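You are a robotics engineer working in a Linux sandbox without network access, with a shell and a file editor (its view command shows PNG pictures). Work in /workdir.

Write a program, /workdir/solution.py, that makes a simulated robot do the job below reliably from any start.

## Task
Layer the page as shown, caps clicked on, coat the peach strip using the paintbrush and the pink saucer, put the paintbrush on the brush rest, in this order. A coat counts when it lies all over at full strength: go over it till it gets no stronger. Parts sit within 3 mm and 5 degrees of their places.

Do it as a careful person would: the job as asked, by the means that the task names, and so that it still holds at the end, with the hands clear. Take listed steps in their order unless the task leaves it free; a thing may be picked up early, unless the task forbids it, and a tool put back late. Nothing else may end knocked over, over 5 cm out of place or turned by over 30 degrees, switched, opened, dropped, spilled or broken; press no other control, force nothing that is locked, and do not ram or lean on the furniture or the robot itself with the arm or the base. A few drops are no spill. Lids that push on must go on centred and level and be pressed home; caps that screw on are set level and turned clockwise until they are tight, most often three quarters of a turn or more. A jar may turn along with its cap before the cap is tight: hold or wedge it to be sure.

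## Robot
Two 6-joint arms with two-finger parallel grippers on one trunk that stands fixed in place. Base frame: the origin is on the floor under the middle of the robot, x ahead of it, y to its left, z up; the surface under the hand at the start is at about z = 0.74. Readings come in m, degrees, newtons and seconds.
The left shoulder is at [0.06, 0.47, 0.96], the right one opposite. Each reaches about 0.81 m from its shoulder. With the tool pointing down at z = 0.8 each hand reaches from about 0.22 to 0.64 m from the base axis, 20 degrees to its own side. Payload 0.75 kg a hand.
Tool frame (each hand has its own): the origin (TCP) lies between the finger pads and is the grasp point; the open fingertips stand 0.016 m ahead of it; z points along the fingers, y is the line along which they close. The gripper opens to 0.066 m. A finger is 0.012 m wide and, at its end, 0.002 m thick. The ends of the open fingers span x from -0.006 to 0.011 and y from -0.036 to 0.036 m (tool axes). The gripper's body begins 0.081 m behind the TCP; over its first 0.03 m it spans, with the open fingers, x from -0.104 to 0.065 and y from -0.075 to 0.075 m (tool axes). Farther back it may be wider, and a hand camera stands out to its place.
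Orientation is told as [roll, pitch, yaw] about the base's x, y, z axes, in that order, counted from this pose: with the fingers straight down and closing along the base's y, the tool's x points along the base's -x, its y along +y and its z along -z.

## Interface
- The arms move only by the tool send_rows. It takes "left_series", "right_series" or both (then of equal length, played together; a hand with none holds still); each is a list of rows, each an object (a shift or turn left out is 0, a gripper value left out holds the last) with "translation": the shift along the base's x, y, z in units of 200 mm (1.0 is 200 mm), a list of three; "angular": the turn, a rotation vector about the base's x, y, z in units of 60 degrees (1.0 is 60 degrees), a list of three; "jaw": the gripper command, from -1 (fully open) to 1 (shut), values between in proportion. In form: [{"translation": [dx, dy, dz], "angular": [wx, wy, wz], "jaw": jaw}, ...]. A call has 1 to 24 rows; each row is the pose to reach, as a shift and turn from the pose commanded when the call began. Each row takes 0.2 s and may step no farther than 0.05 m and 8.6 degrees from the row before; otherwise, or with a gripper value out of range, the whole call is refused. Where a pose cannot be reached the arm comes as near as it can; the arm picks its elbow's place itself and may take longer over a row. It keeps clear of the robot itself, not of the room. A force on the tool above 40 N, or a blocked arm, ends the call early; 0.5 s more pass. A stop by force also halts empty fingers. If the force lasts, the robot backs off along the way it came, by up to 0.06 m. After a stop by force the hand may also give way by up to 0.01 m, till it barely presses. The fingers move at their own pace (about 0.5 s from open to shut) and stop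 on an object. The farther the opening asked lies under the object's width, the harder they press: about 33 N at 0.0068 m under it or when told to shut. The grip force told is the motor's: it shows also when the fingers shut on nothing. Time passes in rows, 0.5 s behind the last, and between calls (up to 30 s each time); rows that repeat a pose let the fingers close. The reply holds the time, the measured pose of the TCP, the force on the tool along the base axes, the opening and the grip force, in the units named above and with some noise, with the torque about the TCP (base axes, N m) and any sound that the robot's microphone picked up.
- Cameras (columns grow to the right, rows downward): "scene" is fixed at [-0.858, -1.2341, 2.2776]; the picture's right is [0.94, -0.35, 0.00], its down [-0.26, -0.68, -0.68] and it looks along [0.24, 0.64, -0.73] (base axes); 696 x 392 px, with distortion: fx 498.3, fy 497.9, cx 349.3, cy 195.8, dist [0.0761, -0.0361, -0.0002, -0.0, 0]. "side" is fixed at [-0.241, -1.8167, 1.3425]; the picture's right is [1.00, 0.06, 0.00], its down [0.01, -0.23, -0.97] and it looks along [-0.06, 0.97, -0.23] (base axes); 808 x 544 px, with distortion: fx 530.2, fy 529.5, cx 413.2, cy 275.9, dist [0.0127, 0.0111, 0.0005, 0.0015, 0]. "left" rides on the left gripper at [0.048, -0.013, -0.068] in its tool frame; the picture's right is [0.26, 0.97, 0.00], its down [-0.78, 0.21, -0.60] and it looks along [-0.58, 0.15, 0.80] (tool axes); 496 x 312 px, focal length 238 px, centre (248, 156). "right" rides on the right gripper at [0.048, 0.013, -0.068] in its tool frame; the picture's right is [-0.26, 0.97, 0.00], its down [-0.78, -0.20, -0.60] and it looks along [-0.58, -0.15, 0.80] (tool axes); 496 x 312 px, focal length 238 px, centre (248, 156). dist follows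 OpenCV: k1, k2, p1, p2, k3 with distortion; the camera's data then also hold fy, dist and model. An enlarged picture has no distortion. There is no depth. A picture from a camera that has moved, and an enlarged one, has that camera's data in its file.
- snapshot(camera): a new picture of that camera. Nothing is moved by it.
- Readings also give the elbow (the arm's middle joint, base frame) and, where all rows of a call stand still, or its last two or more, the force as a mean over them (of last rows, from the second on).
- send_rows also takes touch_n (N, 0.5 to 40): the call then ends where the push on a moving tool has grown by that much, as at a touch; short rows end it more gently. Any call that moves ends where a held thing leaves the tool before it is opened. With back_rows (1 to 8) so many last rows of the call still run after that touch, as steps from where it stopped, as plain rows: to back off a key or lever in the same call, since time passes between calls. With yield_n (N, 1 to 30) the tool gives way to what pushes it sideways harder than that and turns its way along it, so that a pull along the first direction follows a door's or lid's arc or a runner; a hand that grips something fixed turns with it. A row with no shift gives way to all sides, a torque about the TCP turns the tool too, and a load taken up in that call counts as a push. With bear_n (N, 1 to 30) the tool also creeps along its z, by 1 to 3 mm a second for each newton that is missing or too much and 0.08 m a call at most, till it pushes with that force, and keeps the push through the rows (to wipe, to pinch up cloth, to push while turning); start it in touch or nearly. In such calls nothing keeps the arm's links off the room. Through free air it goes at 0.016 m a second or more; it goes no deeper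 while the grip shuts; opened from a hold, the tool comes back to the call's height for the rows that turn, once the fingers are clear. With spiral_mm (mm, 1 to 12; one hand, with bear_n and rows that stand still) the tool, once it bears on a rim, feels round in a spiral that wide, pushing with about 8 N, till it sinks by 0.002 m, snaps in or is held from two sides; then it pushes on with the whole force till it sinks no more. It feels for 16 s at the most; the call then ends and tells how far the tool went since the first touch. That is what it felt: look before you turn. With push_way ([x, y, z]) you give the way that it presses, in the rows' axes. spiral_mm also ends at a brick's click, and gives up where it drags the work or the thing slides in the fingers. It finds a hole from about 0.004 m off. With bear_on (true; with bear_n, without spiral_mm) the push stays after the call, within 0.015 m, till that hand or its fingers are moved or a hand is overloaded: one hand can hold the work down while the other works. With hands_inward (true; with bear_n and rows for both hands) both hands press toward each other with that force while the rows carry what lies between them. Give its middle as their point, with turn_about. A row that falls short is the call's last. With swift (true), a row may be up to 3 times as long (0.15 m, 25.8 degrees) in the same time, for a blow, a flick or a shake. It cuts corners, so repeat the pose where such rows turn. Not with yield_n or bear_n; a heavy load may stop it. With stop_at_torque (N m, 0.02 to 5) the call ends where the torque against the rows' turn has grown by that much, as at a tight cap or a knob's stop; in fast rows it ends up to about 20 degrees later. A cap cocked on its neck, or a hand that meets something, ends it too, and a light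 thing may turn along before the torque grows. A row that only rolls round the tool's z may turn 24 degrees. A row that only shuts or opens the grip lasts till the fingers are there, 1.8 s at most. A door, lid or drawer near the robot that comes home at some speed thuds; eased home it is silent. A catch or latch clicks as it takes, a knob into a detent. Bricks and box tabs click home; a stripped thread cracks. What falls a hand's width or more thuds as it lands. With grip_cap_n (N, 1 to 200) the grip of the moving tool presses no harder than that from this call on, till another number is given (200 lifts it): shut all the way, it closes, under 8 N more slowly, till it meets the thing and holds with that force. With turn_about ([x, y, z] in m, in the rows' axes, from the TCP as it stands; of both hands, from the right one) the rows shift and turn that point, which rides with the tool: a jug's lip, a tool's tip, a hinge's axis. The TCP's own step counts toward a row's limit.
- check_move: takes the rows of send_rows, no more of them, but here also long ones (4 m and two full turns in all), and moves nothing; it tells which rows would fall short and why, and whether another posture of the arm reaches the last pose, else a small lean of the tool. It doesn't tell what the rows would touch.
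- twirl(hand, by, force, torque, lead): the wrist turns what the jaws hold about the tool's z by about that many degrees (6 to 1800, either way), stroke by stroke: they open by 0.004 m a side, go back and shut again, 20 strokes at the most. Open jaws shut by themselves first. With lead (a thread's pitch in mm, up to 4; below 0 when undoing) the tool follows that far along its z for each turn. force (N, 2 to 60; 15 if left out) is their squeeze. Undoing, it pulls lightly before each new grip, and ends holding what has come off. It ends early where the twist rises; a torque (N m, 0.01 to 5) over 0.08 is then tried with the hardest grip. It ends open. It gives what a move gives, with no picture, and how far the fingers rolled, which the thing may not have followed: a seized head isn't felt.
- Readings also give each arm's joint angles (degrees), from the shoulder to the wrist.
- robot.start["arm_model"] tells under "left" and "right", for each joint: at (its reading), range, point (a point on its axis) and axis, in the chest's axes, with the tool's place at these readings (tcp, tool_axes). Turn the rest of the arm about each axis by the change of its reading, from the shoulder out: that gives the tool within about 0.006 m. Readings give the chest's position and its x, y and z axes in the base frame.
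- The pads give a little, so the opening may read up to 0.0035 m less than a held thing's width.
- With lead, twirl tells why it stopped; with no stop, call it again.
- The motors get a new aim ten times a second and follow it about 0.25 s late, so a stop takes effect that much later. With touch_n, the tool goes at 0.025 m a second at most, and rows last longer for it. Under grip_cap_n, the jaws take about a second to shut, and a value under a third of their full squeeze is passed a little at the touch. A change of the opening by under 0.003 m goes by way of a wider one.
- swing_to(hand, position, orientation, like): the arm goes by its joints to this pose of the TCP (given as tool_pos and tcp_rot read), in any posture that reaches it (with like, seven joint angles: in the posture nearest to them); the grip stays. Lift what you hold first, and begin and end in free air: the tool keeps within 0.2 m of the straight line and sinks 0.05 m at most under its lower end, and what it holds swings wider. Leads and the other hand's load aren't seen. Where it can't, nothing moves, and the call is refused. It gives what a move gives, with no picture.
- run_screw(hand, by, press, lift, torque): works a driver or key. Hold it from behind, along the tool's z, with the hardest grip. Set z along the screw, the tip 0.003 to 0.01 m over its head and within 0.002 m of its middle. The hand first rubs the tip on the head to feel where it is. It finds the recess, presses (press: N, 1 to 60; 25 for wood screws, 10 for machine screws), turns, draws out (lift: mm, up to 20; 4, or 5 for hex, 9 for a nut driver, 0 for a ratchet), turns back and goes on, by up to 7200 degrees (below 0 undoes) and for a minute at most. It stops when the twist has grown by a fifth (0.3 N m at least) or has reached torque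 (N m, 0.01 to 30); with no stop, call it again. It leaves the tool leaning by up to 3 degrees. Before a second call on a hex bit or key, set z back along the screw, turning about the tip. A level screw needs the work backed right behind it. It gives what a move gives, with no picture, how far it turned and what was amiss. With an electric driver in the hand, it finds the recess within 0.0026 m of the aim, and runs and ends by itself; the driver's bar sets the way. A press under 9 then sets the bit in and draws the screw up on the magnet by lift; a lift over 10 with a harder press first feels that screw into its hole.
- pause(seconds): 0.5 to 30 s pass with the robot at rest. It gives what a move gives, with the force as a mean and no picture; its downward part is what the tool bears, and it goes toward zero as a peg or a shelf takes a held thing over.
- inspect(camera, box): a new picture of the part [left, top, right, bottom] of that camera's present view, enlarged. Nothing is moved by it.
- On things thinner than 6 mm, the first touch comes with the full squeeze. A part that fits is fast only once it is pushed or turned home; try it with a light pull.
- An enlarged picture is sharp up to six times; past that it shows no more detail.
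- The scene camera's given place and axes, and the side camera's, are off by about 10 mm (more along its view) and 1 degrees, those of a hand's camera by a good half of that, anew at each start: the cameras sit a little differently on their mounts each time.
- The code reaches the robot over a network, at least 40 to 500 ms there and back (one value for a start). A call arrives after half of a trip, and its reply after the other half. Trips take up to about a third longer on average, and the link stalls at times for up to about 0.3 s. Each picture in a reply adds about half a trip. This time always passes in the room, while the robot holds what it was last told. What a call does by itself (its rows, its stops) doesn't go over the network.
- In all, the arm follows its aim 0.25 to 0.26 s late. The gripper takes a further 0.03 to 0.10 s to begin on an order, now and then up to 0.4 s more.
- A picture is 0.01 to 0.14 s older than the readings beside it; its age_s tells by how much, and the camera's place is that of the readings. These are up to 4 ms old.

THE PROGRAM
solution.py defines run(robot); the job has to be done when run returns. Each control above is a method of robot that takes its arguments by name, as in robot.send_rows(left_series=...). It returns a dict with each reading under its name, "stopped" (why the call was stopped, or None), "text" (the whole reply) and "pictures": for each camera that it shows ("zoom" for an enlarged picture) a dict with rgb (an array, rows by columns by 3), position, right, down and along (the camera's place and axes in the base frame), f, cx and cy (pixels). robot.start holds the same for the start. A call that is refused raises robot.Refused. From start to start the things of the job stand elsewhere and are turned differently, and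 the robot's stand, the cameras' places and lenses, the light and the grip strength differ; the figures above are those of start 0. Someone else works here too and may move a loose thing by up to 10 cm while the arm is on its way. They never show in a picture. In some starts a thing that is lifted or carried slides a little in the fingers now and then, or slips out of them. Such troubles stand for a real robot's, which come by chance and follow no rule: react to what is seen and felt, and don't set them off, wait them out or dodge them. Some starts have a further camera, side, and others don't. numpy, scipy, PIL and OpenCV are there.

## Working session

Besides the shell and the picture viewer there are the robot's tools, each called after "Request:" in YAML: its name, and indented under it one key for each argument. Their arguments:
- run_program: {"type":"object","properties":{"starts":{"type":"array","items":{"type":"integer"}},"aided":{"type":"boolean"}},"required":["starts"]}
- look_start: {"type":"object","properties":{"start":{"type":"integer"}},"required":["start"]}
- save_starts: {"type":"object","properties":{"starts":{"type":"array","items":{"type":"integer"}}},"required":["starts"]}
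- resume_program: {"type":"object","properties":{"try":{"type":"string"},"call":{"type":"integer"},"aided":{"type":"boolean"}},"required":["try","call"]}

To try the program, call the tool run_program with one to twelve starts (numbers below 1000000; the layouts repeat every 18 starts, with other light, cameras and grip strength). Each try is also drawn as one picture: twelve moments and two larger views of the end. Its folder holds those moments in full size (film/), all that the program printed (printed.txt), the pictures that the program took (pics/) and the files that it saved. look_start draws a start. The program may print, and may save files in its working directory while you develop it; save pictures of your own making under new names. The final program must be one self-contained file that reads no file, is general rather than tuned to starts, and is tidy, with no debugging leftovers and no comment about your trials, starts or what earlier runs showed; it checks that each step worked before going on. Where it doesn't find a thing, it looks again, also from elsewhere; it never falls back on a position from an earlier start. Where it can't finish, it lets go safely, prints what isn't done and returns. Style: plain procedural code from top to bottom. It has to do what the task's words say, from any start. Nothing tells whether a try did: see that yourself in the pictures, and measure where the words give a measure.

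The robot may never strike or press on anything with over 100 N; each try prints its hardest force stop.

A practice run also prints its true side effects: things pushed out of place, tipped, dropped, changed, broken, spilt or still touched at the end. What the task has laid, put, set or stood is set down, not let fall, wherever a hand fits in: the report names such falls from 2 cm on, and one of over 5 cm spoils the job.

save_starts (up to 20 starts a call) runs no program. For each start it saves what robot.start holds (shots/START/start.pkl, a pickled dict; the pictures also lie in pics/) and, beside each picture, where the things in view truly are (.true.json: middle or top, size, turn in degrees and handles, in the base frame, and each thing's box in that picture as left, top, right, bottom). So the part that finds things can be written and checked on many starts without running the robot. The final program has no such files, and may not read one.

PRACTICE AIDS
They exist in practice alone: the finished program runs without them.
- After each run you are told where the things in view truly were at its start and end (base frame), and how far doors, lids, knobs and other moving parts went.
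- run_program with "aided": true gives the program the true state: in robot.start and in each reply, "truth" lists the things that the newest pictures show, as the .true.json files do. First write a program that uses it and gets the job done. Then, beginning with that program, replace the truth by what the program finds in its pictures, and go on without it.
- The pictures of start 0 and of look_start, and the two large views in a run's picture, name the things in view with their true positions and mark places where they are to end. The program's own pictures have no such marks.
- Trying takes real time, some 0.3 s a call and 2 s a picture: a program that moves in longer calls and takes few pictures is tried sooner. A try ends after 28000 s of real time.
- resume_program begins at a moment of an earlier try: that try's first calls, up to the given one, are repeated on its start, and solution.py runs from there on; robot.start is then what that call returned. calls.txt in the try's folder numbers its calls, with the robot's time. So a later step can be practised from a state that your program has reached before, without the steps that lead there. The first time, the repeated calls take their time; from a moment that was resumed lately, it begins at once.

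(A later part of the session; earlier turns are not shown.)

```bash
cd /workdir; cat src/50_find*
```

```text
# ---------------------------------------------------------------- finding things

MAP_AXIS = CELL * np.arange(-340, 340)


def sight_line(view, pixel, heights, above):
    """Where the ray through this pixel first comes that near to the ground."""
    ray = view.eye[:3, :3] @ np.r_[(pixel - view.centre) / view.f, 1]
    points = view.eye[:3, 3] + np.arange(0.03, 0.6, 0.001)[:, None] * ray / norm(ray)
    low = np.flatnonzero(height_over(heights, points) < above)
    return points[low[0]] if len(low) else None


def floor(*without):
    """The height of what a thing may lie on."""
    return relief(*without, world.brush, world.saucer, *world.caps, *world.posts, *world.fixtures[1:])[0]


def on_table(place):
    return abs(place[0]) < 0.28 and -0.63 < place[1] < 0.6 and place[2] < 0.06


def at_post(place):
    """Whether brass at that place is a post or the cap on it. A cap that has missed its post may lie close by."""
    return any(norm(post.pose[:2, 3] - place[:2]) < (0.0035 if post.missed and not post.cap else 0.011) for post in world.posts)


def brass_spots(view):
    """Places in this view where there may be a loose cap."""
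    heights, brass = floor(), brassiness(view.rgb)
    around = cv2.medianBlur((brass.clip(0, 1) * 255).astype(np.uint8), 41) / 255
    mask = cv2.morphologyEx(np.uint8((brass > 0.42) & (brass > around + 0.1) & ~view.fingers), cv2.MORPH_CLOSE, np.ones((5, 5)))
    _, _, stats, middles = cv2.connectedComponentsWithStats(mask)
    spots = []
    for (_, _, wide, high, area), middle in zip(stats[1:], middles[1:]):
        place = sight_line(view, middle, heights, 6.5 * MM)
        if place is not None and on_table(place) and not at_post(place):
            size = view.f * 0.014 / depth(view, place)
            if size > 8 and area > 0.15 * size ** 2 and max(wide, high) < 3 * size:
                spots.append(place)
    return spots


def face_shades(view, frame, height, radii):
    """The brightness of a cap's face on rings of these radii."""
    pixels = project(view, carry(frame, turned([(r, height) for r in radii])))
    return np.log(sample(view.rgb[..., 1], pixels) + 10).reshape(len(radii), -1)


def fit_cap(view, place):
    """The cap near that place, be it upright, lying or upside down; None if there is none."""
    grounds = np.unique(height_at(floor(), place + turned(((0, 0), (6, 0)), 8)))
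    ray = (place - view.eye[:3, 3]) / norm(place - view.eye[:3, 3])
    attitudes = [(np.eye(3), 6, 0.5), (ry(np.pi), 6, 0.5)] + [(rz(a * DEG) @ ry(np.pi / 2), 7, 15) for a in range(0, 360, 30)]
    best, best_score = None, -np.inf
    for ground, (rotation, height, turning) in product(grounds, attitudes):
        middle = place + ray * (ground + height * MM - place[2]) / ray[2]
        cap = body("cap", pose(middle, rotation), CAP, checked=True)
        fit = locate([view], cap, cap.pose, np.r_[4 * MM, 4 * MM, 0.7 * MM, DEG, DEG, turning * DEG], 13, pose(middle))
        cap.pose, cap.lost = fit.pose, not fit.seen
        facing = ray @ cap.pose[:3, 2]
        face = -6 if facing > 0 else 4.8
        rim = np.mean(np.ptp(face_shades(view, cap.pose, face, (6.1, 7, 7.9)), axis=0) > 0.08)
        flat = face_shades(view, cap.pose, face, (4.7, 5.4))
        inner = face_shades(view, cap.pose, face, (2.4, 3, 3.3, 3.6))
        hole = np.mean(flat.min(0) - inner.min(0) > 0.1 + 2 * np.ptp(flat, axis=0))
        score = fit.share + 0.15 * rim + np.clip(1.5 * facing, -0.5, 0.5) * (hole - 0.35) - 0.35 * np.clip(-1.5 * facing, 0, 0.5)
        if score > best_score and (rotation[2, 2] > -0.5 or hole > 0.5):
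            best, best_score = cap, score
    return None if best.lost else best


def table_map(views, kind, height):
    """The cue for that kind of thing all over a level, from above; near views count more."""
    rows = abs(MAP_AXIS) < 0.3
    xs, ys = MAP_AXIS[rows], MAP_AXIS
    total, weight = np.zeros((2, len(ys), len(ys)), np.float32)
    for view in views:
        top, shown = from_above(view, xs, ys, height)
        near = shown / (((xs[:, None] - view.eye[0, 3]) ** 2 + (ys - view.eye[1, 3]) ** 2 + 0.02) ** 3).astype(np.float32)
        top = top @ np.float32(CUES[kind])
        total[rows] += near * (abs(top - cv2.blur(top, (7, 7))) if kind == "black" else top)
        weight[rows] += near
    return np.where(weight > 0, total / (weight + 1e-9), total.sum() / (weight.sum() + 1e-9)).astype(np.float32)


def turned_map(image, yaw):
    """A map of the table with its rows along that heading."""
    to_board = cv2.getRotationMatrix2D((len(image) // 2,) * 2, yaw / DEG, 1)
    return cv2.warpAffine(image, to_board, image.shape, flags=cv2.WARP_INVERSE_MAP | cv2.INTER_LINEAR, borderMode=cv2.BORDER_REPLICATE)


def find_leaflet(views):
    """Find the leaflet's foot, where wood gives way to white. If that isn't clear, all the room behind the board is kept out of."""
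    image, found, rows = table_map(views, "leaflet", 0), [], MAP_AXIS > 0.16
    for yaw in np.arange(-30, 31) * DEG:
        white = cv2.blur(turned_map(image, yaw), (round(LEAFLET_WIDTH / CELL), 5))
        _, step, _, (column, row) = cv2.minMaxLoc((np.roll(white, -3, 0) - np.roll(white, 3, 0))[rows])
        found.append((step, pose(rz(yaw) @ [MAP_AXIS[rows][row], MAP_AXIS[column], 0], rz(yaw))))
    step, foot = max(found, key=lambda pair: pair[0])
    if step > 35:
        place_leaflet(foot, LEAFLET_WIDTH)


def likely_poses(views, kind, length, width, height, count):
    """Where a level bar of that size and kind stands out best in the views."""
    image, long, wide, found = table_map(views, kind, height), round(length / CELL), round(width / CELL), []
    for yaw in np.arange(0, np.pi, 4 * DEG) if length > width else [0]:
        level = turned_map(image, yaw)
        sides, ends = cv2.blur(level, (3, long)), cv2.blur(level, (wide, 3))
        sides = np.maximum(np.roll(sides, wide // 2 + 4, 1), np.roll(sides, -(wide // 2) - 4, 1))
        ends = np.maximum(np.roll(ends, long // 2 + 4, 0), np.roll(ends, -(long // 2) - 4, 0))
        score = cv2.blur(level, (wide, long)) - 0.8 * sides - 0.2 * ends
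        for _ in range(count):
            _, best, _, (column, row) = cv2.minMaxLoc(score)
            cv2.circle(score, (column, row), 15, -np.inf, -1)
            found.append((best, pose(rz(yaw) @ [MAP_AXIS[row], MAP_AXIS[column], height], rz(yaw))))
    poses = []
    for _, frame in sorted(found, key=lambda pair: -pair[0]):
        if on_table(frame[:3, 3]) and all(norm(frame[:3, 3] - other[:3, 3]) > 0.03 for other in poses):
            poses.append(frame)
    return poses[:count]


def lay_flat(brush):
    """A brush that is seen about flat on level ground, its rest or the supports, lies exactly so."""
    axis = np.linspace([-0.09, 0, 0], [0.09, 0, 0], 7)
    grounds = height_at(floor(), carry(brush.pose, axis))
    heights = [(grounds[0] + 6.8 * MM, 1.2 * DEG)] * int(np.ptp(grounds) < MM) + [(seat[2, 3], 0) for seat in (ON_REST, ON_SUPPORTS) if lies_on(brush, seat)]
    for height, slope in heights:
        flat = brush_pose([*brush.pose[:2, 3], height], bearing(brush.pose[:, 0]), slope)
        if norm(carry(flat, axis) - carry(brush.pose, axis)).max() < 0.007:
            brush.pose = flat


def lies_on(brush, seat):
    supports = np.array([[-0.046, 0, 0], [0.044, 0, 0]])
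    return (abs(carry(brush.pose, supports) - carry(seat, supports)) < [0.025, 0.008, 0.007]).all()


def hue_shares(views, strip, frame):
    """How much of a strip's face at that pose has the right hue in these views, piece by piece along it."""
    shares, (low, high) = [], STRIP_WARMTH[strip.kind]
    for x in np.linspace(-0.086, 0.086, 8):
        piece = carry(frame, block((0.024, STRIP_WIDTH[strip.kind] - 0.008, 0), 0.004) + [x, 0, LAYER])
        red, _, blue = np.vstack([colours(view, piece) for view in views]).T + 5
        hues = np.log(red / blue)
        shares += [np.mean((hues > low) & (hues < high))] if len(hues) else []
    return np.array(shares or [0])


def low_edge(strip, frame):
    """The middle of the strip's lower long edge, in its own frame."""
    return pose([0, -np.sign(frame[2, 1]) * STRIP_WIDTH[strip.kind] / 2, 0])


def edge_gap(strip, frame, heights):
    """How high the lower edge of a strip at that pose is over the ground there or close by."""
    lines = [np.linspace([-0.1, y, 0], [0.1, y, 0], 11) for y in (-4 * MM, 0, 4 * MM)]
    edge = frame @ low_edge(strip, frame)
    return min((np.median(edge[2, 3] + edge[2, 0] * line[:, 0] - height_at(heights, carry(edge, line))) for line in lines), key=abs)


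def fit_aslant(strip, views, frame, heights):
    """Fit a strip that leans on something, with its lower edge on the ground."""
    frame = shifted(frame, -edge_gap(strip, frame, heights) * UP)
    pivot = pose((frame @ low_edge(strip, frame))[:3, 3], rz(bearing(frame[:, 0])))
    return locate(views, strip, frame, np.r_[4 * MM, 4 * MM, 0.2 * MM, 12 * DEG, DEG, 2 * DEG], 9, pivot)


def strip_fits(strip, views):
    """Fits of a strip to the views: where it stands out, where it was, and on posts or supports, flat or on edge."""
    frames = [frame for height in (0.016, 0.034)
              for frame in likely_poses(views, strip.kind, STRIP_LENGTH, STRIP_WIDTH[strip.kind], height, 5)]
    frames = [pose(frame[:3, 3] - LAYER * UP, rz(wrap(bearing(frame[:, 0]), np.pi))) for frame in frames]
    frames += [pose([0, y, PAGE_TOP + 2 * LAYER]) for y in (-POST_Y, 0, POST_Y)] + [pose([0, y, PAGE_TOP]) for _, y in SUPPLY]
    fits, heights, doubt = [], floor(strip), np.r_[8 * MM, 6 * MM, 8 * MM, 10 * DEG, 4 * DEG, 4 * DEG]
    for frame, roll in product(frames + [strip.pose], (0, -20, 20, -35, 35)):
        if hue_shares(views, strip, frame).mean() > 0.6:
            fit = locate(views, strip, frame @ pose(rotation=rx(roll * DEG)), doubt, 13)
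            fit = locate(views, strip, fit.pose, doubt / 2, 6)
            if tilt(fit.pose) > ASLANT:
                fit = fit_aslant(strip, views, fit.pose, heights)
            fit.count *= (hue_shares(views, strip, fit.pose).min() - 0.35) / (0.1 + norm((fit.pose - strip.pose)[:2, 3])) / (2 + tilt(fit.pose))
            fits += [fit] * int(edge_gap(strip, fit.pose, heights) > -0.005)
    return fits


def find(thing, views):
    """Seek a strip, the brush or the saucer all over these views."""
    if thing is world.brush:
        doubt = np.r_[12 * MM, 5 * MM, 8 * MM, 5 * DEG, 8 * DEG, 4 * DEG]
        fits = [locate(views, thing, frame @ pose(rotation=rz(way)), doubt, 13)
                for frame in likely_poses(views, "handle", 0.19, 0.012, 0.024, 3) for way in (0, np.pi)]
    elif thing is world.saucer:
        doubt = np.r_[8 * MM, 8 * MM, 5 * MM, 8 * DEG, 8 * DEG, 0.1 * DEG]
        fits = [locate(views, thing, shifted(frame, -4 * MM * UP), doubt, 13)
                for frame in likely_poses(views, "paint", 0.056, 0.056, 0.018, 1)]
    else:
        fits = strip_fits(thing, views)
    twins = [other for other in things() if other.kind == thing.kind and other is not thing]
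    fits = [fit for fit in fits if fit.seen and fit.count > 0 and all(norm(twin.pose[:2, 3] - fit.pose[:2, 3]) > 0.025 for twin in twins)]
    if fits:
        thing.pose, thing.lost = max(fits, key=lambda fit: fit.count).pose, False
        if thing is world.brush:
            lay_flat(thing)
    return bool(fits)


def nearer_arm(place):
    return min(world.left, world.right, key=lambda arm: norm(place[:2] - arm.shoulder[:2]))


def look_at(arm, place, distance, way=0):
    """A picture from that far off, as steep as can be, with the hand turned by about way degrees.

    An empty hand looks between its fingers, a full one past them.
    """
    ray = arm.mount[:3, :3] @ [0.5, -0.4, 1] if arm.held else np.array([0, 0, 0.016]) - arm.mount[:3, 3]
    aim = pose(-arm.mount[:3, 3] - distance * ray / norm(ray))
    arm.jaw = arm.jaw if arm.held else WIDEST
    heights, points, outward = relief(arm.held)[-1], laden_hand(arm), bearing(place - arm.shoulder)
    for yaw, pitch in sorted(product(range(-150, 151, 30), range(-25, 40, 10)), key=lambda pair: abs(pair[0] - way) / 5 + pair[1]):
        tool = hand_pose(place, outward + yaw * DEG, pitch * DEG) @ aim
        if slack(arm, tool) > 0 and height_over(heights, carry(tool, points)).min() > 0.01:
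            break
    else:
        tool = within_reach(arm, hand_pose(place + distance * UP, outward))
    make_way(arm)
    travel(arm, tool)
    view = look(arm)
    sight(view)
    return view


def look_around(place):
    return [look_at(nearer_arm(place), place + [0, by, 0], 0.27, way) for by, way in ((0, 0), (0.08, 60), (-0.08, -60))]


def seek(thing):
    """Find a lost thing again: around its last place, or else anywhere on the table."""
    if thing.lost and not find(thing, look_around(thing.pose[:3, 3])):
        if not any(find(thing, tour(arm)) for arm in (world.right, world.left)):
            raise Trouble("the %s isn't to be found" % NAMES[thing.kind])


def loose_caps():
    return [cap for cap in world.caps if all(post.cap is not cap for post in world.posts)]


def note_caps(views):
    """Note where the views show brass that isn't accounted for, the most often seen first."""
    spots = np.array([spot for view in views for spot in brass_spots(view)])
    for near in sorted((spots[norm(spots - spot) < 0.012] for spot in spots), key=len, reverse=True):
        place = np.median(near, axis=0)
        if all(norm(cap.pose[:2, 3] - place[:2]) > 0.013 for cap in world.caps):
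            world.caps.append(body("cap", pose(place), CAP, checked=False))


def check_cap(cap):
    """Look closely at what seems to be a cap. It is put right or struck off."""
    place = cap.pose[:3, 3]
    arm, found = nearer_arm(place), None
    spots = [spot for spot in brass_spots(look_at(arm, place, 0.16)) if norm(spot - place) < 0.02]
    world.caps.remove(cap)
    if spots:
        place = min(spots, key=lambda spot: norm(spot - place))
        found = fit_cap(look(arm, place), place)
    if found and all(norm(other.pose[:3, 3] - found.pose[:3, 3]) > 0.008 for other in world.caps if other.checked):
        world.caps.append(found)
```

```bash
cd /workdir; cat src/60_handling* src/85_brush* src/90_job*
```

```text
# ---------------------------------------------------------------- picking and placing

def grasp(point, yaw, pitch, lowest):
    """The tool's pose with the pads' middle line through point and the fingertips' lowest corner at that height."""
    tool = hand_pose(point, yaw, pitch) @ pose([-PAD_MIDDLE, 0, 0])
    return tool @ pose([0, 0, (carry(tool, FINGER_TIP)[:, 2].min() - lowest) / np.cos(pitch)])


def ease(arm, tool, points, heights):
    """How easily the hand, given by these points, comes down to that pose: up to 2; minus infinity if it can't.

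    A pose like one at which something has failed counts less.
    """
    spare = slack(arm, tool)
    if spare > 0:
        spare = min(spare, slack(arm, shifted(tool, HOVER * UP)))
    free = room(heights, carry(tool, points)) if spare > 0 else -1
    if free < 0:
        return -np.inf
    failures = sum(abs((failed - tool)[:3] * [1, 1, 1, 15]).max() < 0.2 for failed in world.failures)
    return 0.8 * np.sqrt(min(spare / (15 * DEG), 1)) + 1.2 * np.sqrt(min(free / (6 * MM), 1)) - 0.6 * failures


def best(plans):
    return max((plan for plan in plans if plan and plan.score > -np.inf), key=lambda plan: plan.score, default=None)


def see_before_gripping(arm, thing):
    """Find the thing under the hand. Returns how it lies off the pose it was thought to have.

    A strip that is seen edge on is left at the pose that the views from above gave.
    """
    view, place = look(arm), thing.pose[:3, 3]
    sight(view)
    if thing.kind == "cap":
        turning = 8 if abs(thing.pose[2, 2]) < 0.5 else 0.1
        fit = locate([look(arm, place)], thing, thing.pose, np.r_[3 * MM, 3 * MM, 0.15 * MM, 0.1 * DEG, 0.1 * DEG, turning * DEG], 20, pose(place))
    elif thing.kind in STRIP_WIDTH and tilt(thing.pose) > ASLANT:
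        eye = carry(inverse(thing.pose), view.eye[:3, 3])
        if eye[2] < 0.4 * norm(eye):
            return np.eye(4)
        fit = fit_aslant(thing, [view], thing.pose, floor(thing))
    else:
        doubt = np.r_[3 * MM, 3 * MM, 0.4 * MM, DEG, 0.3 * DEG, 1.5 * DEG] if thing is world.brush else spread(3, 1.5)
        fit = locate([view], thing, thing.pose, doubt, 9)
    if not fit.seen:
        thing.lost = True
        raise Setback("the %s has moved" % NAMES[thing.kind])
    return fit.pose @ inverse(thing.pose)


def reach_down(plan, points):
    """Look at plan.thing once more, and bring these points of the hand to just over their places. Returns the tool's goal."""
    arm, thing = plan.arm, plan.thing
    make_way(arm)
    arm.jaw = max(plan.width, 0.038)
    travel(arm, shifted(plan.tool, HOVER * UP))
    world.failures.append(plan.tool)
    moved = see_before_gripping(arm, thing)
    thing.pose, tool = moved @ thing.pose, moved @ plan.tool
    if norm(tool[:3, 3] - plan.tool[:3, 3]) > 8 * MM:
        raise Setback("the %s has moved" % NAMES[thing.kind])
    arm.jaw = plan.width
    move(arm, shifted(tool, 0.012 * UP), step=0.01)
    if settle(arm, shifted(tool, 0.012 * UP), 2 * MM, points) > 6 * MM:
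        raise Setback("the hand doesn't get to the " + NAMES[thing.kind])
    return tool


def take(plan):
    """Pick up plan.thing with plan.arm at plan.tool, coming with the fingers plan.width apart."""
    arm, thing = plan.arm, plan.thing
    tool = reach_down(plan, FINGER_TIP)
    move(arm, tool, step=0.005)
    settle(arm, tool, MM, FINGER_TIP, 3)
    if push(arm) > TOUCH:
        ease_off(arm)
    set_jaw(arm, 0, 10 if thing.kind in STRIP_WIDTH else 200)
    if abs(opening(arm) + 0.002 - WIDTH[thing.kind]) > 0.005:
        thing.lost = True
        let_go(arm, plan.width)
        raise Setback("the fingers missed the " + NAMES[thing.kind])
    world.failures.pop()
    arm.held, arm.grip = thing, inverse(thing.pose) @ tool @ pose(difference(tool, where(arm))[:3] * [1, 0, 1])
    arm.source = Record(pose=thing.pose, tool=tool, width=plan.width, grip=arm.grip)


def fit_grip(arm, view, grips, pivot, doubt):
    """Find how the held thing sits in the fingers: near one of these grips, but for a slip about the pivot (tool's frame)."""
    thing, tool, fits = arm.held, where(arm), []
    for grip, (more, reach) in product(grips, ((0.5, 9), (1, 20), (2, 30))):
        fit = locate([view], thing, tool @ inverse(grip), doubt * more, reach, tool @ pivot)
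        fit.score = fit.count - 1.5 * norm(difference(tool @ pivot, fit.moved @ tool @ pivot) / doubt) ** 2
        fit.score -= abs(grip - grips[0])[0, 3] / MM
        fits.append(fit)
    fit = best(fit for fit in fits if fit.seen)
    if not fit:
        raise Setback("the %s sits badly in the fingers" % NAMES[thing.kind])
    thing.pose, arm.grip = fit.pose, inverse(fit.pose) @ tool


def see_held(arm, slides=(0,)):
    """Look at a strip or a cap in the fingers, allowing for these slides along its x. Returns the view."""
    view = look(arm)
    sight(view)
    if arm.held.kind == "cap":
        view = look(arm, arm.held.pose[:3, 3] - 0.015 * UP)
    fit_grip(arm, view, [shifted(arm.grip, [by, 0, 0]) for by in slides], pose(), np.array([3 * MM, 0.6 * MM, 3 * MM, DEG, 4 * DEG, DEG]))
    return view


def let_go(arm, width):
    """Open the fingers to that width and draw them up and clear, along their pads."""
    if arm.held:
        arm.held.pose, arm.held = where(arm) @ inverse(arm.grip), None
    set_jaw(arm, width)
    across = where(arm)[:3, 1]
    move(arm, within_reach(arm, shifted(where(arm), HOVER * (UP - across[2] * across))), step=0.012)


def set_down(arm, tool, width):
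    """Carry what is held till the tool is at that pose, and let go of it."""
    travel(arm, shifted(tool, 0.012 * UP))
    settle(arm, shifted(tool, 0.012 * UP), 2 * MM)
    move(arm, tool, step=0.004)
    let_go(arm, width)


def put_back(arm):
    """Set what is held down where it came from; the brush goes on its rest if it can."""
    thing = arm.held
    if thing:
        frames = (ON_REST, arm.source.pose) if thing is world.brush else ()
        laying = next(filter(None, (plan_laying(frame, arm.grip, relief(thing)) for frame in frames)), None)
        set_down(arm, laying.tool if laying else shifted(arm.source.tool, 2 * MM * UP), arm.source.width)
        thing.lost = True


def keep_trying(step, *arguments):
    """Do the step; after a setback, empty the hands and begin it again."""
    for attempt in range(8):
        try:
            for arm in (world.left, world.right) if attempt else ():
                put_back(arm)
            return step(*arguments)
        except Setback as setback:
            reason = str(setback)
    raise Trouble(reason)


# ---------------------------------------------------------------- the brush

BRUSH_OPENING, BRUSH_RELEASE = 0.03, 0.022
SHALLOW, DEEP = (6 * MM, 4.5 * MM), (8.5 * MM, 7.5 * MM)


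def brush_pose(place, yaw, slope=0.0):
    return pose(place, rz(yaw) @ ry(slope))


def level_brush(frame):
    return brush_pose(frame[:3, 3], bearing(frame[:, 0]), -np.arcsin(frame[2, 0]))


def rolled(grip, degrees):
    """The grip, rolled about the handle."""
    return pose(rotation=rx(degrees * DEG)) @ grip


def centred(grip, roll):
    """The grip with the handle midway between the pads and along them, rolled by that many degrees."""
    handle = inverse(grip)
    return rolled(inverse(pose(handle[:3, 3] * [1, 0, 1], ry(np.arctan2(-handle[2, 0], handle[0, 0])))), roll)


def roll_of(grip):
    return np.arctan2(grip[2, 1], abs(grip[1, 1])) * np.sign(grip[1, 1]) / DEG


def pitch_of(grip):
    return np.arcsin(grip[0, 2])


def brush_grips(xs, pitches, depths, ways=(1,)):
    """Poses of the tool in the brush's frame; pitches are counted toward the bristles, from across the handle."""
    return [Record(tool=grasp(np.array([x, 0, 0]), (way < 0) * np.pi, way * pitch * DEG, -below), x=x, pitch=pitch, score=100 * below)
            for x, pitch, below, way in product(xs, pitches, depths, ways)]


def rate_grips(frame, grips, heights):
    """Plans to take a brush that lies at that pose, one for each of these grips that can be had."""
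    plans, points = [], hand_points(BRUSH_OPENING)
    for grip in grips:
        tool = level_brush(frame) @ grip.tool
        score = grip.score + ease(world.right, tool, points, heights)
        plans.append(Record(score=score, arm=world.right, thing=world.brush, tool=tool, width=BRUSH_OPENING, grip=grip))
    return sorted((plan for plan in plans if plan.score > -np.inf), key=lambda plan: -plan.score)


def plan_laying(frame, grip, heights):
    """The best pose of the tool to lay the brush there, so nearly flat that it settles flat; None if there is none."""
    plans, points = [], hand_points(BRUSH_RELEASE)
    for askew, drop in product((0, 0.3, 0.6), (1, 2.5, 4, 7)):
        tool = shifted(frame @ rolled(grip, -askew * roll_of(grip)), drop * MM * UP)
        plans.append(Record(score=ease(world.right, tool, points, heights) - askew - drop / 5, tool=tool))
    return best(plans)


def lay_brush(frame):
    arm = world.right
    plan = plan_laying(frame, arm.grip, relief(world.brush))
    if not plan:
        raise Setback("the paintbrush has shifted in the fingers")
    set_down(arm, plan.tool, BRUSH_RELEASE)
    see_brush()


def see_brush():
    """Find the brush anew from above. It may have rolled onto another side of its handle."""
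    brush, doubt = world.brush, np.r_[4 * MM, 3 * MM, MM, 5 * DEG, 2 * DEG, 3 * DEG]
    view = look_at(world.right, brush.pose[:3, 3], 0.22)
    fits = [locate([view], brush, level_brush(brush.pose) @ pose(rotation=rx(roll * DEG)), doubt, 9) for roll in (0, 55, -55)]
    fit = max(fits, key=lambda fit: fit.count - 10 * tilt(fit.pose))
    brush.pose, brush.lost = fit.pose, not fit.seen
    if tilt(brush.pose) < 30 * DEG:
        lay_flat(brush)
    seek(brush)


def carrying_grips(heights):
    """Grips with which the brush can be taken from level ground and laid across the empty supports of a strip."""
    grips = brush_grips((0.015, 0, -0.015, -0.076), (15, 30, 45), SHALLOW)
    for grip in grips:
        layings = [plan_laying(ON_SUPPORTS, rolled(grip.tool, roll), heights) for roll in (-30, 30)]
        grip.score += min(laying.score if laying else -3 for laying in layings) - 12 * abs(grip.x - 0.005)
    return [grip for grip in grips if plan_laying(ON_SUPPORTS, grip.tool, heights)]


def clear_places(heights):
    """Poses in which the brush would lie flat, with a score for how far it is from all else."""
    bare = [cv2.distanceTransform(np.uint8(abs(heights[0] - ground) < MM), cv2.DIST_L2, 3) * CELL for ground in (BOARD_TOP, 0)]
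    places = []
    for x, y, yaw in product(np.arange(-0.08, 0.101, 0.02), np.arange(-0.54, -0.19, 0.015), range(-45, 106, 15)):
        for ground, clearances in zip((BOARD_TOP, 0), bare):
            frame = brush_pose([x, y, ground + 6.5 * MM], yaw * DEG)
            ends = carry(frame, np.linspace([-0.096, 0, 0], BRUSH_TIP, 12))
            clearance = height_at(clearances, ends).min()
            if clearance > 0.014 and abs(ends[:, 0]).max() < 0.17 and ends[:, 1].min() > -0.56:
                places.append((min(clearance, 0.04) * 60, frame))
    return sorted(places, key=lambda pair: -pair[0])


def move_brush_aside():
    """Lay the brush flat on a clear spot."""
    brush, arm = world.brush, world.right
    seek(brush)
    grips = brush_grips((0.015, 0, 0.03, -0.02, 0.045, -0.04), (0, 15, -15, 30, -30), (7.5 * MM, *SHALLOW), (1, -1))
    for grip in grips:
        grip.score -= 15 * abs(grip.x - 0.015) + abs(grip.pitch) / 40 + 0.4 * grip.score
    heights, points, plans = relief(brush), hand_points(BRUSH_OPENING), []
    takes = rate_grips(brush.pose, grips, heights)[:10]
    later_grips = sorted(carrying_grips(relief(brush, *world.strips, *world.caps)), key=lambda grip: -grip.score)[:6]
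    for clear, frame in clear_places(heights)[:80]:
        for later, plan in product(rate_grips(frame, later_grips, heights)[:1], takes):
            goal = frame @ plan.grip.tool
            goal = shifted(goal, max(1.5 * MM, frame[2, 3] - 5.5 * MM - carry(goal, FINGER_TIP)[:, 2].min()) * UP)
            plans.append(Record(score=plan.score + clear + later.score + ease(arm, goal, points, heights), take=plan, goal=goal))
    plan = best(plans)
    if not plan:
        raise Trouble("the paintbrush can't be gripped")
    take(plan.take)
    set_down(arm, plan.goal, BRUSH_OPENING)
    see_brush()


# ---------------------------------------------------------------- the job

def set_up(robot):
    world.robot, world.reply, world.sounds, world.failures = robot, robot.start, [], []
    world.bare, world.rounds = None, 0
    world.left, world.right = make_arm("left", -1), make_arm("right", 1)
    lay_out_board()
    for arm in (world.left, world.right):
        swing(arm, told_joints(arm))


def survey():
    views = calibrate_arm(world.right)
    find(world.brush, views)
    find(world.saucer, views)
    views += calibrate_arm(world.left)
    find_leaflet(views)
    note_caps(views)


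def clear_brush():
    seek(world.brush)
    if not lies_on(world.brush, ON_REST):
        move_brush_aside()


def check_page():
    """See that every post has its cap, and cap it anew if not."""
    park(world.right)
    watch_page()
    sight(look(world.left))
    views = {side: look(world.left, [side * POST_X, 0, 0.04], 0.15) for side in (1, -1)}
    for post in filter(lambda post: post.cap, world.posts):
        if not bears_cap(views[np.sign(post.pose[0, 3])], post):
            post.cap.lost, post.cap = True, None
    for post in filter(lambda post: not post.cap, world.posts):
        cap_post(post)


def withdraw():
    for arm in (world.right, world.left):
        put_back(arm)
        park(arm)


def run(robot):
    set_up(robot)
    steps = [("finding the things", survey), ("getting the paintbrush out of the way", clear_brush)]
    steps += [("laying the %s layer" % kind, lay_layer, level) for level, (kind, _) in enumerate(LAYERS)]
    steps += [("capping post %d" % number, cap_post, post) for number, post in enumerate(world.posts, 1)]
    steps += [("checking the page", check_page), ("coating the peach strip", coat_strip), ("laying the paintbrush on its rest", rest_brush)]
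    try:
        while steps:
            keep_trying(*steps[0][1:])
            steps.pop(0)
    except (Trouble, robot.Refused) as trouble:
        print("Stopped: %s. Not done: %s." % (trouble, "; ".join(step[0] for step in steps)))
    try:
        keep_trying(withdraw)
    except (Trouble, robot.Refused) as trouble:
        print("The arms are not drawn back: %s." % trouble)
```

```bash
cd /workdir; cat src/30_vision* src/15_things*; for s in 216 217 219; do ls runs/102_start$s | head; ls runs/102_start$s/pics | wc -l; wc -l runs/102_start$s/calls.txt; done
```

```text
# ---------------------------------------------------------------- pictures

CUES = {"page": (0, 0, 0.7), "board": (-0.8, -0.8, 1.0), "blue": (-0.8, 0, 0.8), "peach": (0.9, 0, -0.35),
        "black": (0, -0.3, -0.7), "finger": (-0.4, -0.4, -0.2), "leaflet": (-0.75, 0, 1.0),
        "handle": (0.1, 0, 0.6), "ferrule": (0.1, 0, 0.6), "paint": (0.4, -1.0, 0.6), "bristles": (0.5, -1.0, 0.5)}


def view_of(arm, picture):
    told = camera_pose(picture) @ inverse(arm.told_mount)
    rgb = cv2.GaussianBlur(picture["rgb"].astype(np.float32) * arm.balance, (0, 0), 0.7)
    view = Record(arm=arm, rgb=rgb, f=picture["f"], centre=np.array([picture["cx"], picture["cy"]]) - 0.5,
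                  q=backward(arm.side, shifted(told, -arm.base)), width=opening(arm), cues={})
    return place_view(view)


def place_view(view):
    """Work out where the camera was, and what its own fingers hide."""
    view.tool = tool_at(view.arm, view.q)
    view.eye = view.tool @ view.arm.mount
    if view.arm.held:
        view.arm.held.pose = view.tool @ inverse(view.arm.grip)
    hidden = np.zeros(view.rgb.shape[:2], np.uint8)
    for side in (-1, 1):
        for parts in ((FINGER_TIP, FINGER_WAIST), (FINGER_WAIST, FINGER_ROOT)):
            fill(hidden, view, carry(view.tool, finger_points(view.width, side, *parts)))
    view.fingers = cv2.dilate(hidden, np.ones((7, 7))) > 0
    return view


def look(arm, at=None, span=0.1):
    """A picture of the hand's camera; with at, one enlarged to show that span around that place."""
    if at is None:
        reply = world.robot.snapshot(camera=arm.name)
    else:
        seen = carry(inverse(where(arm) @ arm.mount), at)
        half = arm.size / 2 * np.clip(arm.focal * span / seen[2] / arm.size[0], 0.17, 1)
        middle = np.clip(arm.focal * seen[:2] / seen[2] + arm.size / 2, half, arm.size - half)
        reply = world.robot.inspect(camera=arm.name, box=[int(v) for v in np.r_[middle - half, middle + half]])
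    return view_of(arm, next(iter(reply["pictures"].values())))


def project(view, points):
    seen = carry(inverse(view.eye), points)
    return view.f * seen[..., :2] / np.maximum(seen[..., 2:], MM) + view.centre


def depth(view, points):
    return (np.asarray(points) - view.eye[:3, 3]) @ view.eye[:3, 2]


def in_picture(view, pixels, margin=1):
    return ((pixels >= margin) & (pixels <= np.array(view.rgb.shape[1::-1]) - 1 - margin)).all(-1)


def sample(image, pixels, order=1):
    return map_coordinates(image, [pixels[..., 1], pixels[..., 0]], order=order, mode="nearest")


def fill(mask, view, points):
    points = points[depth(view, points) > 0.008]
    if len(points) > 2:
        cv2.fillConvexPoly(mask, cv2.convexHull(project(view, points).round().astype(np.int32)), 1)
    return mask


def from_above(view, xs, ys, height):
    """The picture spread on a level grid (rows along x), and where it shows that level."""
    grid = np.dstack([*np.meshgrid(xs, ys, indexing="ij"), np.full((len(xs), len(ys)), height)])
    pixels = project(view, grid).astype(np.float32)
    shown = in_picture(view, pixels) & (depth(view, grid) > 0.02) & ~sample(view.fingers, pixels, 0)
    return cv2.remap(view.rgb, pixels[..., 0], pixels[..., 1], cv2.INTER_LINEAR), shown


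def brassiness(rgb):
    return (rgb[..., 1] - rgb[..., 2]) / (rgb[..., 1] + 12)


def colours(view, points):
    """The colours of these points, as far as the view shows them."""
    pixels = project(view, points)
    pixels = pixels[in_picture(view, pixels) & ~sample(view.fingers, pixels, 0) & (depth(view, points) > 0.02)]
    return np.stack([sample(view.rgb[..., channel], pixels) for channel in range(3)], axis=1)


def cue(view, kind):
    """A picture in which things of that kind are brighter than what is around them."""
    if kind not in view.cues:
        if kind in ("handle", "ferrule"):
            view.cues[kind] = 0.7 * view.rgb.min(-1)
        elif kind == "bristles":
            view.cues[kind] = 150 * view.rgb @ np.float32(CUES[kind]) / (view.rgb[..., 1] + 30)
        elif kind in CUES:
            view.cues[kind] = view.rgb @ np.float32(CUES[kind])
        else:
            view.cues[kind] = 100 * brassiness(view.rgb).clip(0.1, 0.52)
    return view.cues[kind]


def outline(view, points, spacing):
    """Points along the silhouette of a convex thing, with their pixels and outward normals."""
    points = points[depth(view, points) > 0.015]
    if len(points) < 4:
        return np.zeros((0, 3)), np.zeros((0, 2)), np.zeros((0, 2))
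    ring = cv2.convexHull(project(view, points).astype(np.float32), returnPoints=False)[:, 0]
    corners = points[np.r_[ring, ring[0]]]
    pixels, depths = project(view, corners), depth(view, corners)
    sides = np.diff(pixels, axis=0)
    run = np.r_[0, np.cumsum(norm(sides))]
    at = np.arange(spacing / 2, run[-1], spacing)
    i = np.searchsorted(run, at) - 1
    t = ((at - run[i]) / norm(sides)[i])[:, None]
    deep = t * depths[i, None] / (t * depths[i, None] + (1 - t) * depths[i + 1, None])
    found = pixels[i] + t * sides[i]
    keep = in_picture(view, found, 3)
    normals = sides[i, ::-1] * [1, -1] / norm(sides)[i, None]
    return (corners[i] + deep * (corners[i + 1] - corners[i]))[keep], found[keep], normals[keep]


def behind(view, points, things):
    """Which of these points lie behind the box around one of the things."""
    hidden = np.zeros(len(points), bool)
    for thing in things:
        into = inverse(thing.pose)
        eye = carry(into, view.eye[:3, 3])
        rays = carry(into, points) - eye + 1e-9
        bounds = np.array([thing.points.min(0) - [MM, MM, 0], thing.points.max(0) + [MM, MM, 0]])
        cuts = (bounds[:, None] - eye) / rays
        enter, leave = cuts.min(0).max(1), cuts.max(0).min(1)
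        hidden |= (enter < leave) & (enter < 1 - 0.7 * MM / norm(rays)) & (leave > 0)
    return hidden


def trace(view, thing, frame, reach, covers):
    """Seek the thing's edges within reach (pixels) of its silhouette at that pose.

    Returns the silhouette's points, the pixels found for them, their normals and all points that were sought.
    """
    points, pixels, normals = outline(view, carry(frame, thing.points), 4)
    if thing.kind == "finger":
        free = carry(inverse(frame), points)[:, 2] > FINGER_WAIST[0, 2] + 2 * MM
    else:
        back = carry(thing.pose @ inverse(frame), points)
        free = ~sample(view.fingers, pixels, 0) & ~behind(view, back, [c for c in covers if c is not thing])
    if thing in world.strips:
        rise = thing.points[:, 2].max() - carry(inverse(frame), points)[:, 2:]
        free &= ((pixels - project(view, points + rise * frame[:3, 2])) * normals).sum(1) < 1
    points, pixels, normals = points[free], pixels[free], normals[free]
    steps = np.arange(-reach - 1, reach + 1.1, 0.5)
    across = sample(cue(view, thing.kind), pixels[:, None] + steps[:, None] * normals[:, None])
    across = np.maximum.accumulate(across[:, ::-1], axis=1)[:, ::-1]
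    if thing.kind not in CUES and reach < 6:
        across = np.minimum(across, across[:, -1:] + 22)
    drop = across[:, :-2] - across[:, 2:]
    best = drop.argmax(1) if len(drop) else np.zeros(0, int)
    i = np.flatnonzero((best > 0) & (best < drop.shape[1] - 1) & (drop.max(1, initial=0) > (4 if thing.kind in CUES else 1.5)))
    if thing.kind == "black" and len(i):
        inside = across[i, np.maximum(best[i] - 3, 0)]
        i = i[inside > np.percentile(inside, 80) - 75]
    before, peak, after = (drop[i, best[i] + k] for k in (-1, 0, 1))
    out = steps[best[i] + 1] + 0.25 * (before - after) / (before - 2 * peak + after - 1e-6)
    return points[i], pixels[i] + out[:, None] * normals[i], normals[i], points


def align(pairs, frame, doubt, reach, covers=()):
    """Move things as one, about frame and within doubt, till their outlines fit; pairs holds (view, thing).

    Returns the move, its information matrix, and the edge points sought and those that fit, with their count and share.
    """
    moved = np.eye(4)
    for reach in [reach] + [r for r in (30, 20, 13, 9, 6, 4, 3, 2) if r <= reach]:
        traces = [(view, *trace(view, thing, moved @ thing.pose, reach, covers)) for view, thing in pairs]
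        traces = [(view, carry(inverse(moved), points), *rest) for view, points, *rest in traces]
        for _ in range(4):
            misses, slopes, now = [], [], moved @ frame
            for view, points, pixels, normals, _ in traces:
                points = carry(moved, points)
                shown = project(view, points)
                inward = -((shown - view.centre) * normals).sum(1, keepdims=True)
                pull = np.hstack([view.f * normals, inward]) / depth(view, points)[:, None]
                pull = pull @ view.eye[:3, :3].T @ now[:3, :3]
                misses.append(((pixels - shown) * normals).sum(1))
                slopes.append(np.hstack([pull, np.cross(carry(inverse(now), points), pull)]))
            misses, slopes = np.concatenate(misses), np.vstack(slopes)
            weights = 1 / (1 + (misses / (0.3 + reach / 6)) ** 2)
            information = slopes.T @ (slopes * weights[:, None])
            step = np.linalg.solve(information + np.diag(doubt ** -2),
                                   slopes.T @ (weights * misses) - difference(frame, now) / doubt ** 2)
            moved = now @ nudge(step) @ inverse(frame)
    fitting = carry(moved, np.vstack([found[1] for found in traces]))[abs(misses) < 1]
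    sought = np.vstack([found[-1] for found in traces])
    return Record(moved=moved, information=information, fitting=fitting, sought=sought,
                  count=len(fitting), share=len(fitting) / max(1, len(sought)))


def locate(views, thing, frame, doubt, reach, about=None):
    """Fit one thing to the views, from that pose on. The result also holds its pose and whether it is seen there."""
    parts = [body(kind, frame, points) for kind, points in PARTS.get(thing.kind, [(thing.kind, thing.points)])]
    pairs = [(view, part) for view in views for part in parts]
    fit = align(pairs, frame if about is None else about, doubt, reach, solids(thing))
    fit.pose, fit.seen = fit.moved @ frame, fit.count > 15 and fit.share > (0.35 if thing is world.right.held is world.brush else 0.45)
    if thing.kind in STRIP_WIDTH and thing not in (world.left.held, world.right.held):
        fitting, sought = (sum(abs(carry(inverse(fit.pose), points)[:, 0]) > STRIP_LENGTH / 2 - 0.3 * MM)
                           for points in (fit.fitting, fit.sought))
        fit.seen = fit.seen and fitting > 0.35 * sought - 3
    return fit


# ---------------------------------------------------------------- the things

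def block(size, spacing=0.02):
    """Points on the top and bottom of a box that stands on its origin."""
    xs, ys = (np.linspace(-side / 2, side / 2, 2 + int(side / spacing)) for side in size[:2])
    return np.array([(x, y, z) for x in xs for y in ys for z in (0, size[2])])


def turned(profile, sides=24):
    """Points of a round thing, from pairs of radius and height in mm."""
    angles = np.arange(sides) * 2 * np.pi / sides
    return np.array([(r * np.cos(a), r * np.sin(a), z) for r, z in profile for a in angles]) * MM


def rod(sections):
    """Points of a thing along x, from its sections: place, half width and half height in mm."""
    angles = np.arange(12) * np.pi / 6
    return np.array([(x, wide * np.cos(a), high * np.sin(a)) for x, wide, high in sections for a in angles]) * MM


def body(kind, frame, points, **more):
    return Record(kind=kind, pose=frame, points=points, lost=False, **more)


BOARD_TOP, PAGE_TOP, LAYER = 0.009, 0.021, 0.004
POST_X, POST_Y, POST_FREE = 0.086, 0.040, 0.008
STRIP_LENGTH, ASLANT = 0.2, 13 * DEG
STRIP_WIDTH = {"blue": 0.056, "black": 0.036, "peach": 0.058}
STRIP_WARMTH = {"blue": (-2, -0.08), "black": (-0.18, 0.22), "peach": (0.1, 0.67)}
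WIDTH = {"cap": 0.014, "brush": 0.0105, **STRIP_WIDTH}
NAMES = {"brush": "paintbrush", "saucer": "saucer", "cap": "cap", **{kind: kind + " strip" for kind in STRIP_WIDTH}}
SUPPLY = (("blue", -0.15), ("blue", 0.225), ("black", 0.305), ("black", 0.375), ("peach", 0.138))
LAYERS = (("blue", (-POST_Y, POST_Y)), ("black", (-POST_Y, POST_Y)), ("peach", (0.0,)))
POSTS = ((1, 1, 2), (1, -1, 2), (-1, 1, 2), (-1, -1, 2), (1, 0, 3), (-1, 0, 3))
CAP = turned(((6.8, -6), (6.8, 4.5), (6, 5.4), (4, 6.2), (1, 6.6)))
HANDLE = rod([(x, r, r) for x, r in ((-96, 3.5), (-80, 4.4), (-60, 5.3), (-40, 5.9), (-20, 6.3), (0, 6.5), (20, 6.4), (45, 5.7))])
FERRULE = rod(((58, 5.8, 5), (82, 9.4, 2.9), (95.5, 10.5, 2.3)))
BRISTLES = rod(((96, 10.5, 2.2), (105, 11.7, 2.2), (118, 11.8, 0.5)))
BRUSH = np.vstack([HANDLE, FERRULE, BRISTLES])
BRUSH_TIP = np.array([0.118, 0, 0])
ON_REST, ON_SUPPORTS = pose([-0.024, -0.235, 0.030]), pose([-0.008, SUPPLY[0][1], 0.0265])
SAUCER = turned(((34, -6), (40, 6.5)))
POOL = turned(((33.6, 2.7),), 36)
PARTS = {"brush": (("handle", HANDLE), ("ferrule", FERRULE), ("bristles", BRISTLES)), "saucer": (("paint", POOL),)}
LEAFLET_WIDTH, LEAFLET_TOP, LEAFLET_SLOPE = 0.42, 0.28, 2.2

FINGER_TIP = np.array([[-1.2, 0, 16], [-1.2, 2, 16], [8.4, 0, 16], [8.4, 1.6, 16]]) * MM
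FINGER_WAIST = np.array([[-11.4, 2.8, -12], [-11.4, 12, -12], [13.9, 2.8, -12], [13.9, 14.1, -12]]) * MM
FINGER_ROOT = np.array([[-21, 4, -36], [-21, 24, -36], [19.5, 4, -36], [19.5, 25, -36],
                        [-28, 4, -56], [-28, 27, -56], [26, 4, -56], [26, 27, -56]]) * MM
PAD_MIDDLE = 3.6 * MM
HAND_BODY = np.vstack([block((0.169, 0.15, 0.03)) + [-0.0195, 0, -0.111], block((0.13, 0.11, 0.06)) + [0, 0, -0.2],
                       block((0.02, 0.05, 0.02)) + [0.048, 0, -0.081]])

CELL, CORNER, CELLS = 0.002, np.array([-0.5, -0.9]), np.array([550, 900])
ROOMS = np.array([0, 2, 4, 6, 10, 14]) * MM


def lay_out_board():
    world.board = body("board", pose(), block((0.3, 0.84, BOARD_TOP), 0.08))
    world.page = body("page", pose([0, -0.0015, PAGE_TOP]), block((0.21, 0.143, 0), 0.05))
    world.strips = [body(kind, pose([0, y, PAGE_TOP]), block((STRIP_LENGTH, STRIP_WIDTH[kind], LAYER), 0.012))
                    for kind, y in SUPPLY]
    world.posts = [body("post", pose([x * POST_X, y * POST_Y, PAGE_TOP + layers * LAYER]),
                        turned(((2.5, -4), (2.5, 4.5), (1, 7.6)), 12), cap=None, missed=False) for x, y, layers in POSTS]
    boxes = [((0, 0), (0.214, 0.149, PAGE_TOP))]
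    boxes += [(np.multiply(corner, place), size) for corner in product((-1, 1), (-1, 1))
              for place, size in (((0.088, 0.078), (0.027, 0.009, 0.017)), ((0.111, 0.056), (0.009, 0.027, 0.017)))]
    boxes += [((x, y), (0.01, STRIP_WIDTH[kind] - 0.02, PAGE_TOP)) for kind, y in SUPPLY for x in (-0.052, 0.052)]
    boxes += [((x, ON_REST[1, 3] + y), (0.011, wide, high)) for x in (-0.07, 0.02)
              for y, wide, high in ((0, 0.04, 0.025), (-0.016, 0.008, 0.033), (0.016, 0.008, 0.033))]
    world.fixtures = [body("block", pose([x, y, 0]), block(size, 1)) for (x, y), size in boxes]
    world.caps, world.brush, world.saucer = [], body("brush", ON_REST, BRUSH), body("saucer", ON_REST, SAUCER)
    world.brush.lost = world.saucer.lost = True
    place_leaflet(pose([0.185, 0, 0]), 0.7)


def place_leaflet(foot, width):
    """Note how high the leaflet that leans behind the board stands over the table, with a margin."""
    points = np.dstack([*np.indices(CELLS) * CELL + CORNER[:, None, None], np.zeros(CELLS)])
    back, across, _ = np.moveaxis(carry(inverse(foot), points), -1, 0)
    world.leaflet = np.float32(np.clip((back + 3 * MM) * LEAFLET_SLOPE, 0, LEAFLET_TOP) * (abs(across) < width / 2 + 0.012))


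def things():
    known = [world.board, *world.fixtures, *world.posts, *world.strips, *world.caps, world.brush, world.saucer]
    return [thing for thing in known if not thing.lost]


def solids(*without):
    return [thing for thing in things() if thing.kind in ("board", "block", *STRIP_WIDTH) and thing not in without]


def finger_points(width, side, *parts):
    return (np.vstack(parts) + [0, width / 2, 0]) * [1, side, 1]


def hand_points(width):
    """Points all over the hand; those far from the fingertips stand out by a margin."""
    sections = np.vstack([np.linspace(FINGER_TIP, FINGER_WAIST, 9), np.linspace(FINGER_WAIST, FINGER_ROOT[:4], 4)[1:],
                          FINGER_ROOT[None, 4:]])
    finger = np.concatenate([sections, (sections[:, :2] + sections[:, 2:]) / 2], axis=1).reshape(-1, 3)
    return np.vstack([finger_points(width, -1, finger), finger_points(width, 1, finger), HAND_BODY + [0, 0, 4 * MM]])


def cells(points):
    return np.clip(np.round((np.asarray(points)[..., :2] - CORNER) / CELL), 0, CELLS - 1).astype(np.int32)


def relief(*without, more=()):
    """Maps of how high things stand over the table, with the things widened by each of ROOMS."""
    parts = []
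    for thing in [*things(), *more]:
        if thing not in without:
            points, plan = carry(thing.pose, thing.points), thing.points[:, :2]
            aslant = thing.kind in STRIP_WIDTH and tilt(thing.pose) > DEG
            xs = np.unique(plan[:, 0]) if aslant or thing.kind == "brush" else (-1, 1)
            ys = np.unique(plan[:, 1]) if aslant else (-1, 1)
            parts += [points[((plan >= low) & (plan <= high)).all(1)]
                      for low, high in zip(product(xs[:-1], ys[:-1]), product(xs[1:], ys[1:]))]
    heights = np.zeros(CELLS, np.float32)
    for part in sorted(parts, key=lambda part: part[:, 2].max()):
        cv2.fillConvexPoly(heights, cv2.convexHull(cells(part)[:, ::-1].copy()), float(part[:, 2].max()))
    heights = np.maximum(heights, world.leaflet)
    discs = [cv2.getStructuringElement(cv2.MORPH_ELLIPSE, (2 * round(r / CELL) + 1,) * 2) for r in ROOMS]
    return np.array([cv2.dilate(heights, disc) for disc in discs])


def height_at(heights, points):
    at = cells(points)
    return heights[..., at[..., 0], at[..., 1]]


def height_over(heights, points):
    return points[..., 2] - height_at(heights, points)


def room(heights, points):
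    """How far these points could shift sideways without meeting anything; negative where they already do."""
    return ROOMS[(height_over(heights, points) > 0).all(-1)].max(initial=-1)
calls.txt
film
film.png
pics
printed.txt
solution.py
256
411 runs/102_start216/calls.txt
calls.txt
film
film.png
pics
printed.txt
solution.py
270
357 runs/102_start217/calls.txt
calls.txt
film
film.png
pics
printed.txt
solution.py
198
356 runs/102_start219/calls.txt
```

```bash
cd /workdir; for s in 216 217 219; do echo == $s; cut -c1-110 runs/102_start$s/calls.txt | tail -12; ls runs/102_start$s/pics | tail -8; done; cat dev/v.py; cat runs/102_start217/pics/$(ls runs/102_start217/pics | grep json | tail -1)
```

```text
== 216
400 760.8 s snapshot
401 765.1 s send_rows
402 769.1 s send_rows
403 769.4 s snapshot
404 773.6 s send_rows
405 778.8 s send_rows
406 779.0 s snapshot
407 783.9 s send_rows
408 784.1 s snapshot
409 788.4 s send_rows
410 788.6 s snapshot
411 793.7 s send_rows
452_left.json
452_left.png
455_right.json
455_right.png
457_right.json
457_right.png
459_right.json
459_right.png
== 217
346 653.3 s snapshot
347 659.3 s send_rows
348 664.3 s send_rows
349 664.5 s snapshot
350 670.5 s send_rows
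351 673.3 s send_rows
352 673.5 s snapshot
353 673.7 s inspect
354 678.4 s send_rows
355 678.6 s snapshot
356 679.1 s inspect
357 683.7 s send_rows
398_right.json
398_right.png
399_zoom.json
399_zoom.png
401_right.json
401_right.png
402_zoom.json
402_zoom.png
== 219
345 624.7 s send_rows
346 625.7 s send_rows
347 627.4 s send_rows
348 629.0 s send_rows
349 630.0 s send_rows
350 631.1 s send_rows
351 632.9 s send_rows
352 636.5 s send_rows
353 636.7 s snapshot
354 637.4 s inspect
355 637.7 s inspect
356 642.9 s send_rows
389_zoom.json
389_zoom.png
399_left.json
399_left.png
400_zoom.json
400_zoom.png
401_zoom.json
401_zoom.png
from lib import *
def wv(run,n):
    d=pickle.load(open(rundir(run)+'/v%04d.pkl'%n,'rb')); vars(world).update(d['world'])
    a=getattr(world,d['arm'].name); world.reply={a.name+'_gripper_width':d['width']}; v=view_of(a,d['picture']); v.n=n; v.truth=d['truth']; return v
if __name__=='__main__':
    ims=[]
    for a in sys.argv[2:]:
        v=wv(sys.argv[1],int(a)); ims.append(draw(v,[t for t in [world.brush,world.saucer]+world.caps if not t.lost or 1],fingers=True))
    show(ims,3)
{"position": [0.527, -0.2763, 0.8319], "right": [-0.7127, 0.6957, 0.0889], "down": [0.2959, 0.1832, 0.9375], "along": [0.6359, 0.6946, -0.3364], "f": 580.2, "cx": 240.7, "cy": 343.7, "age_s": 0.051}
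```

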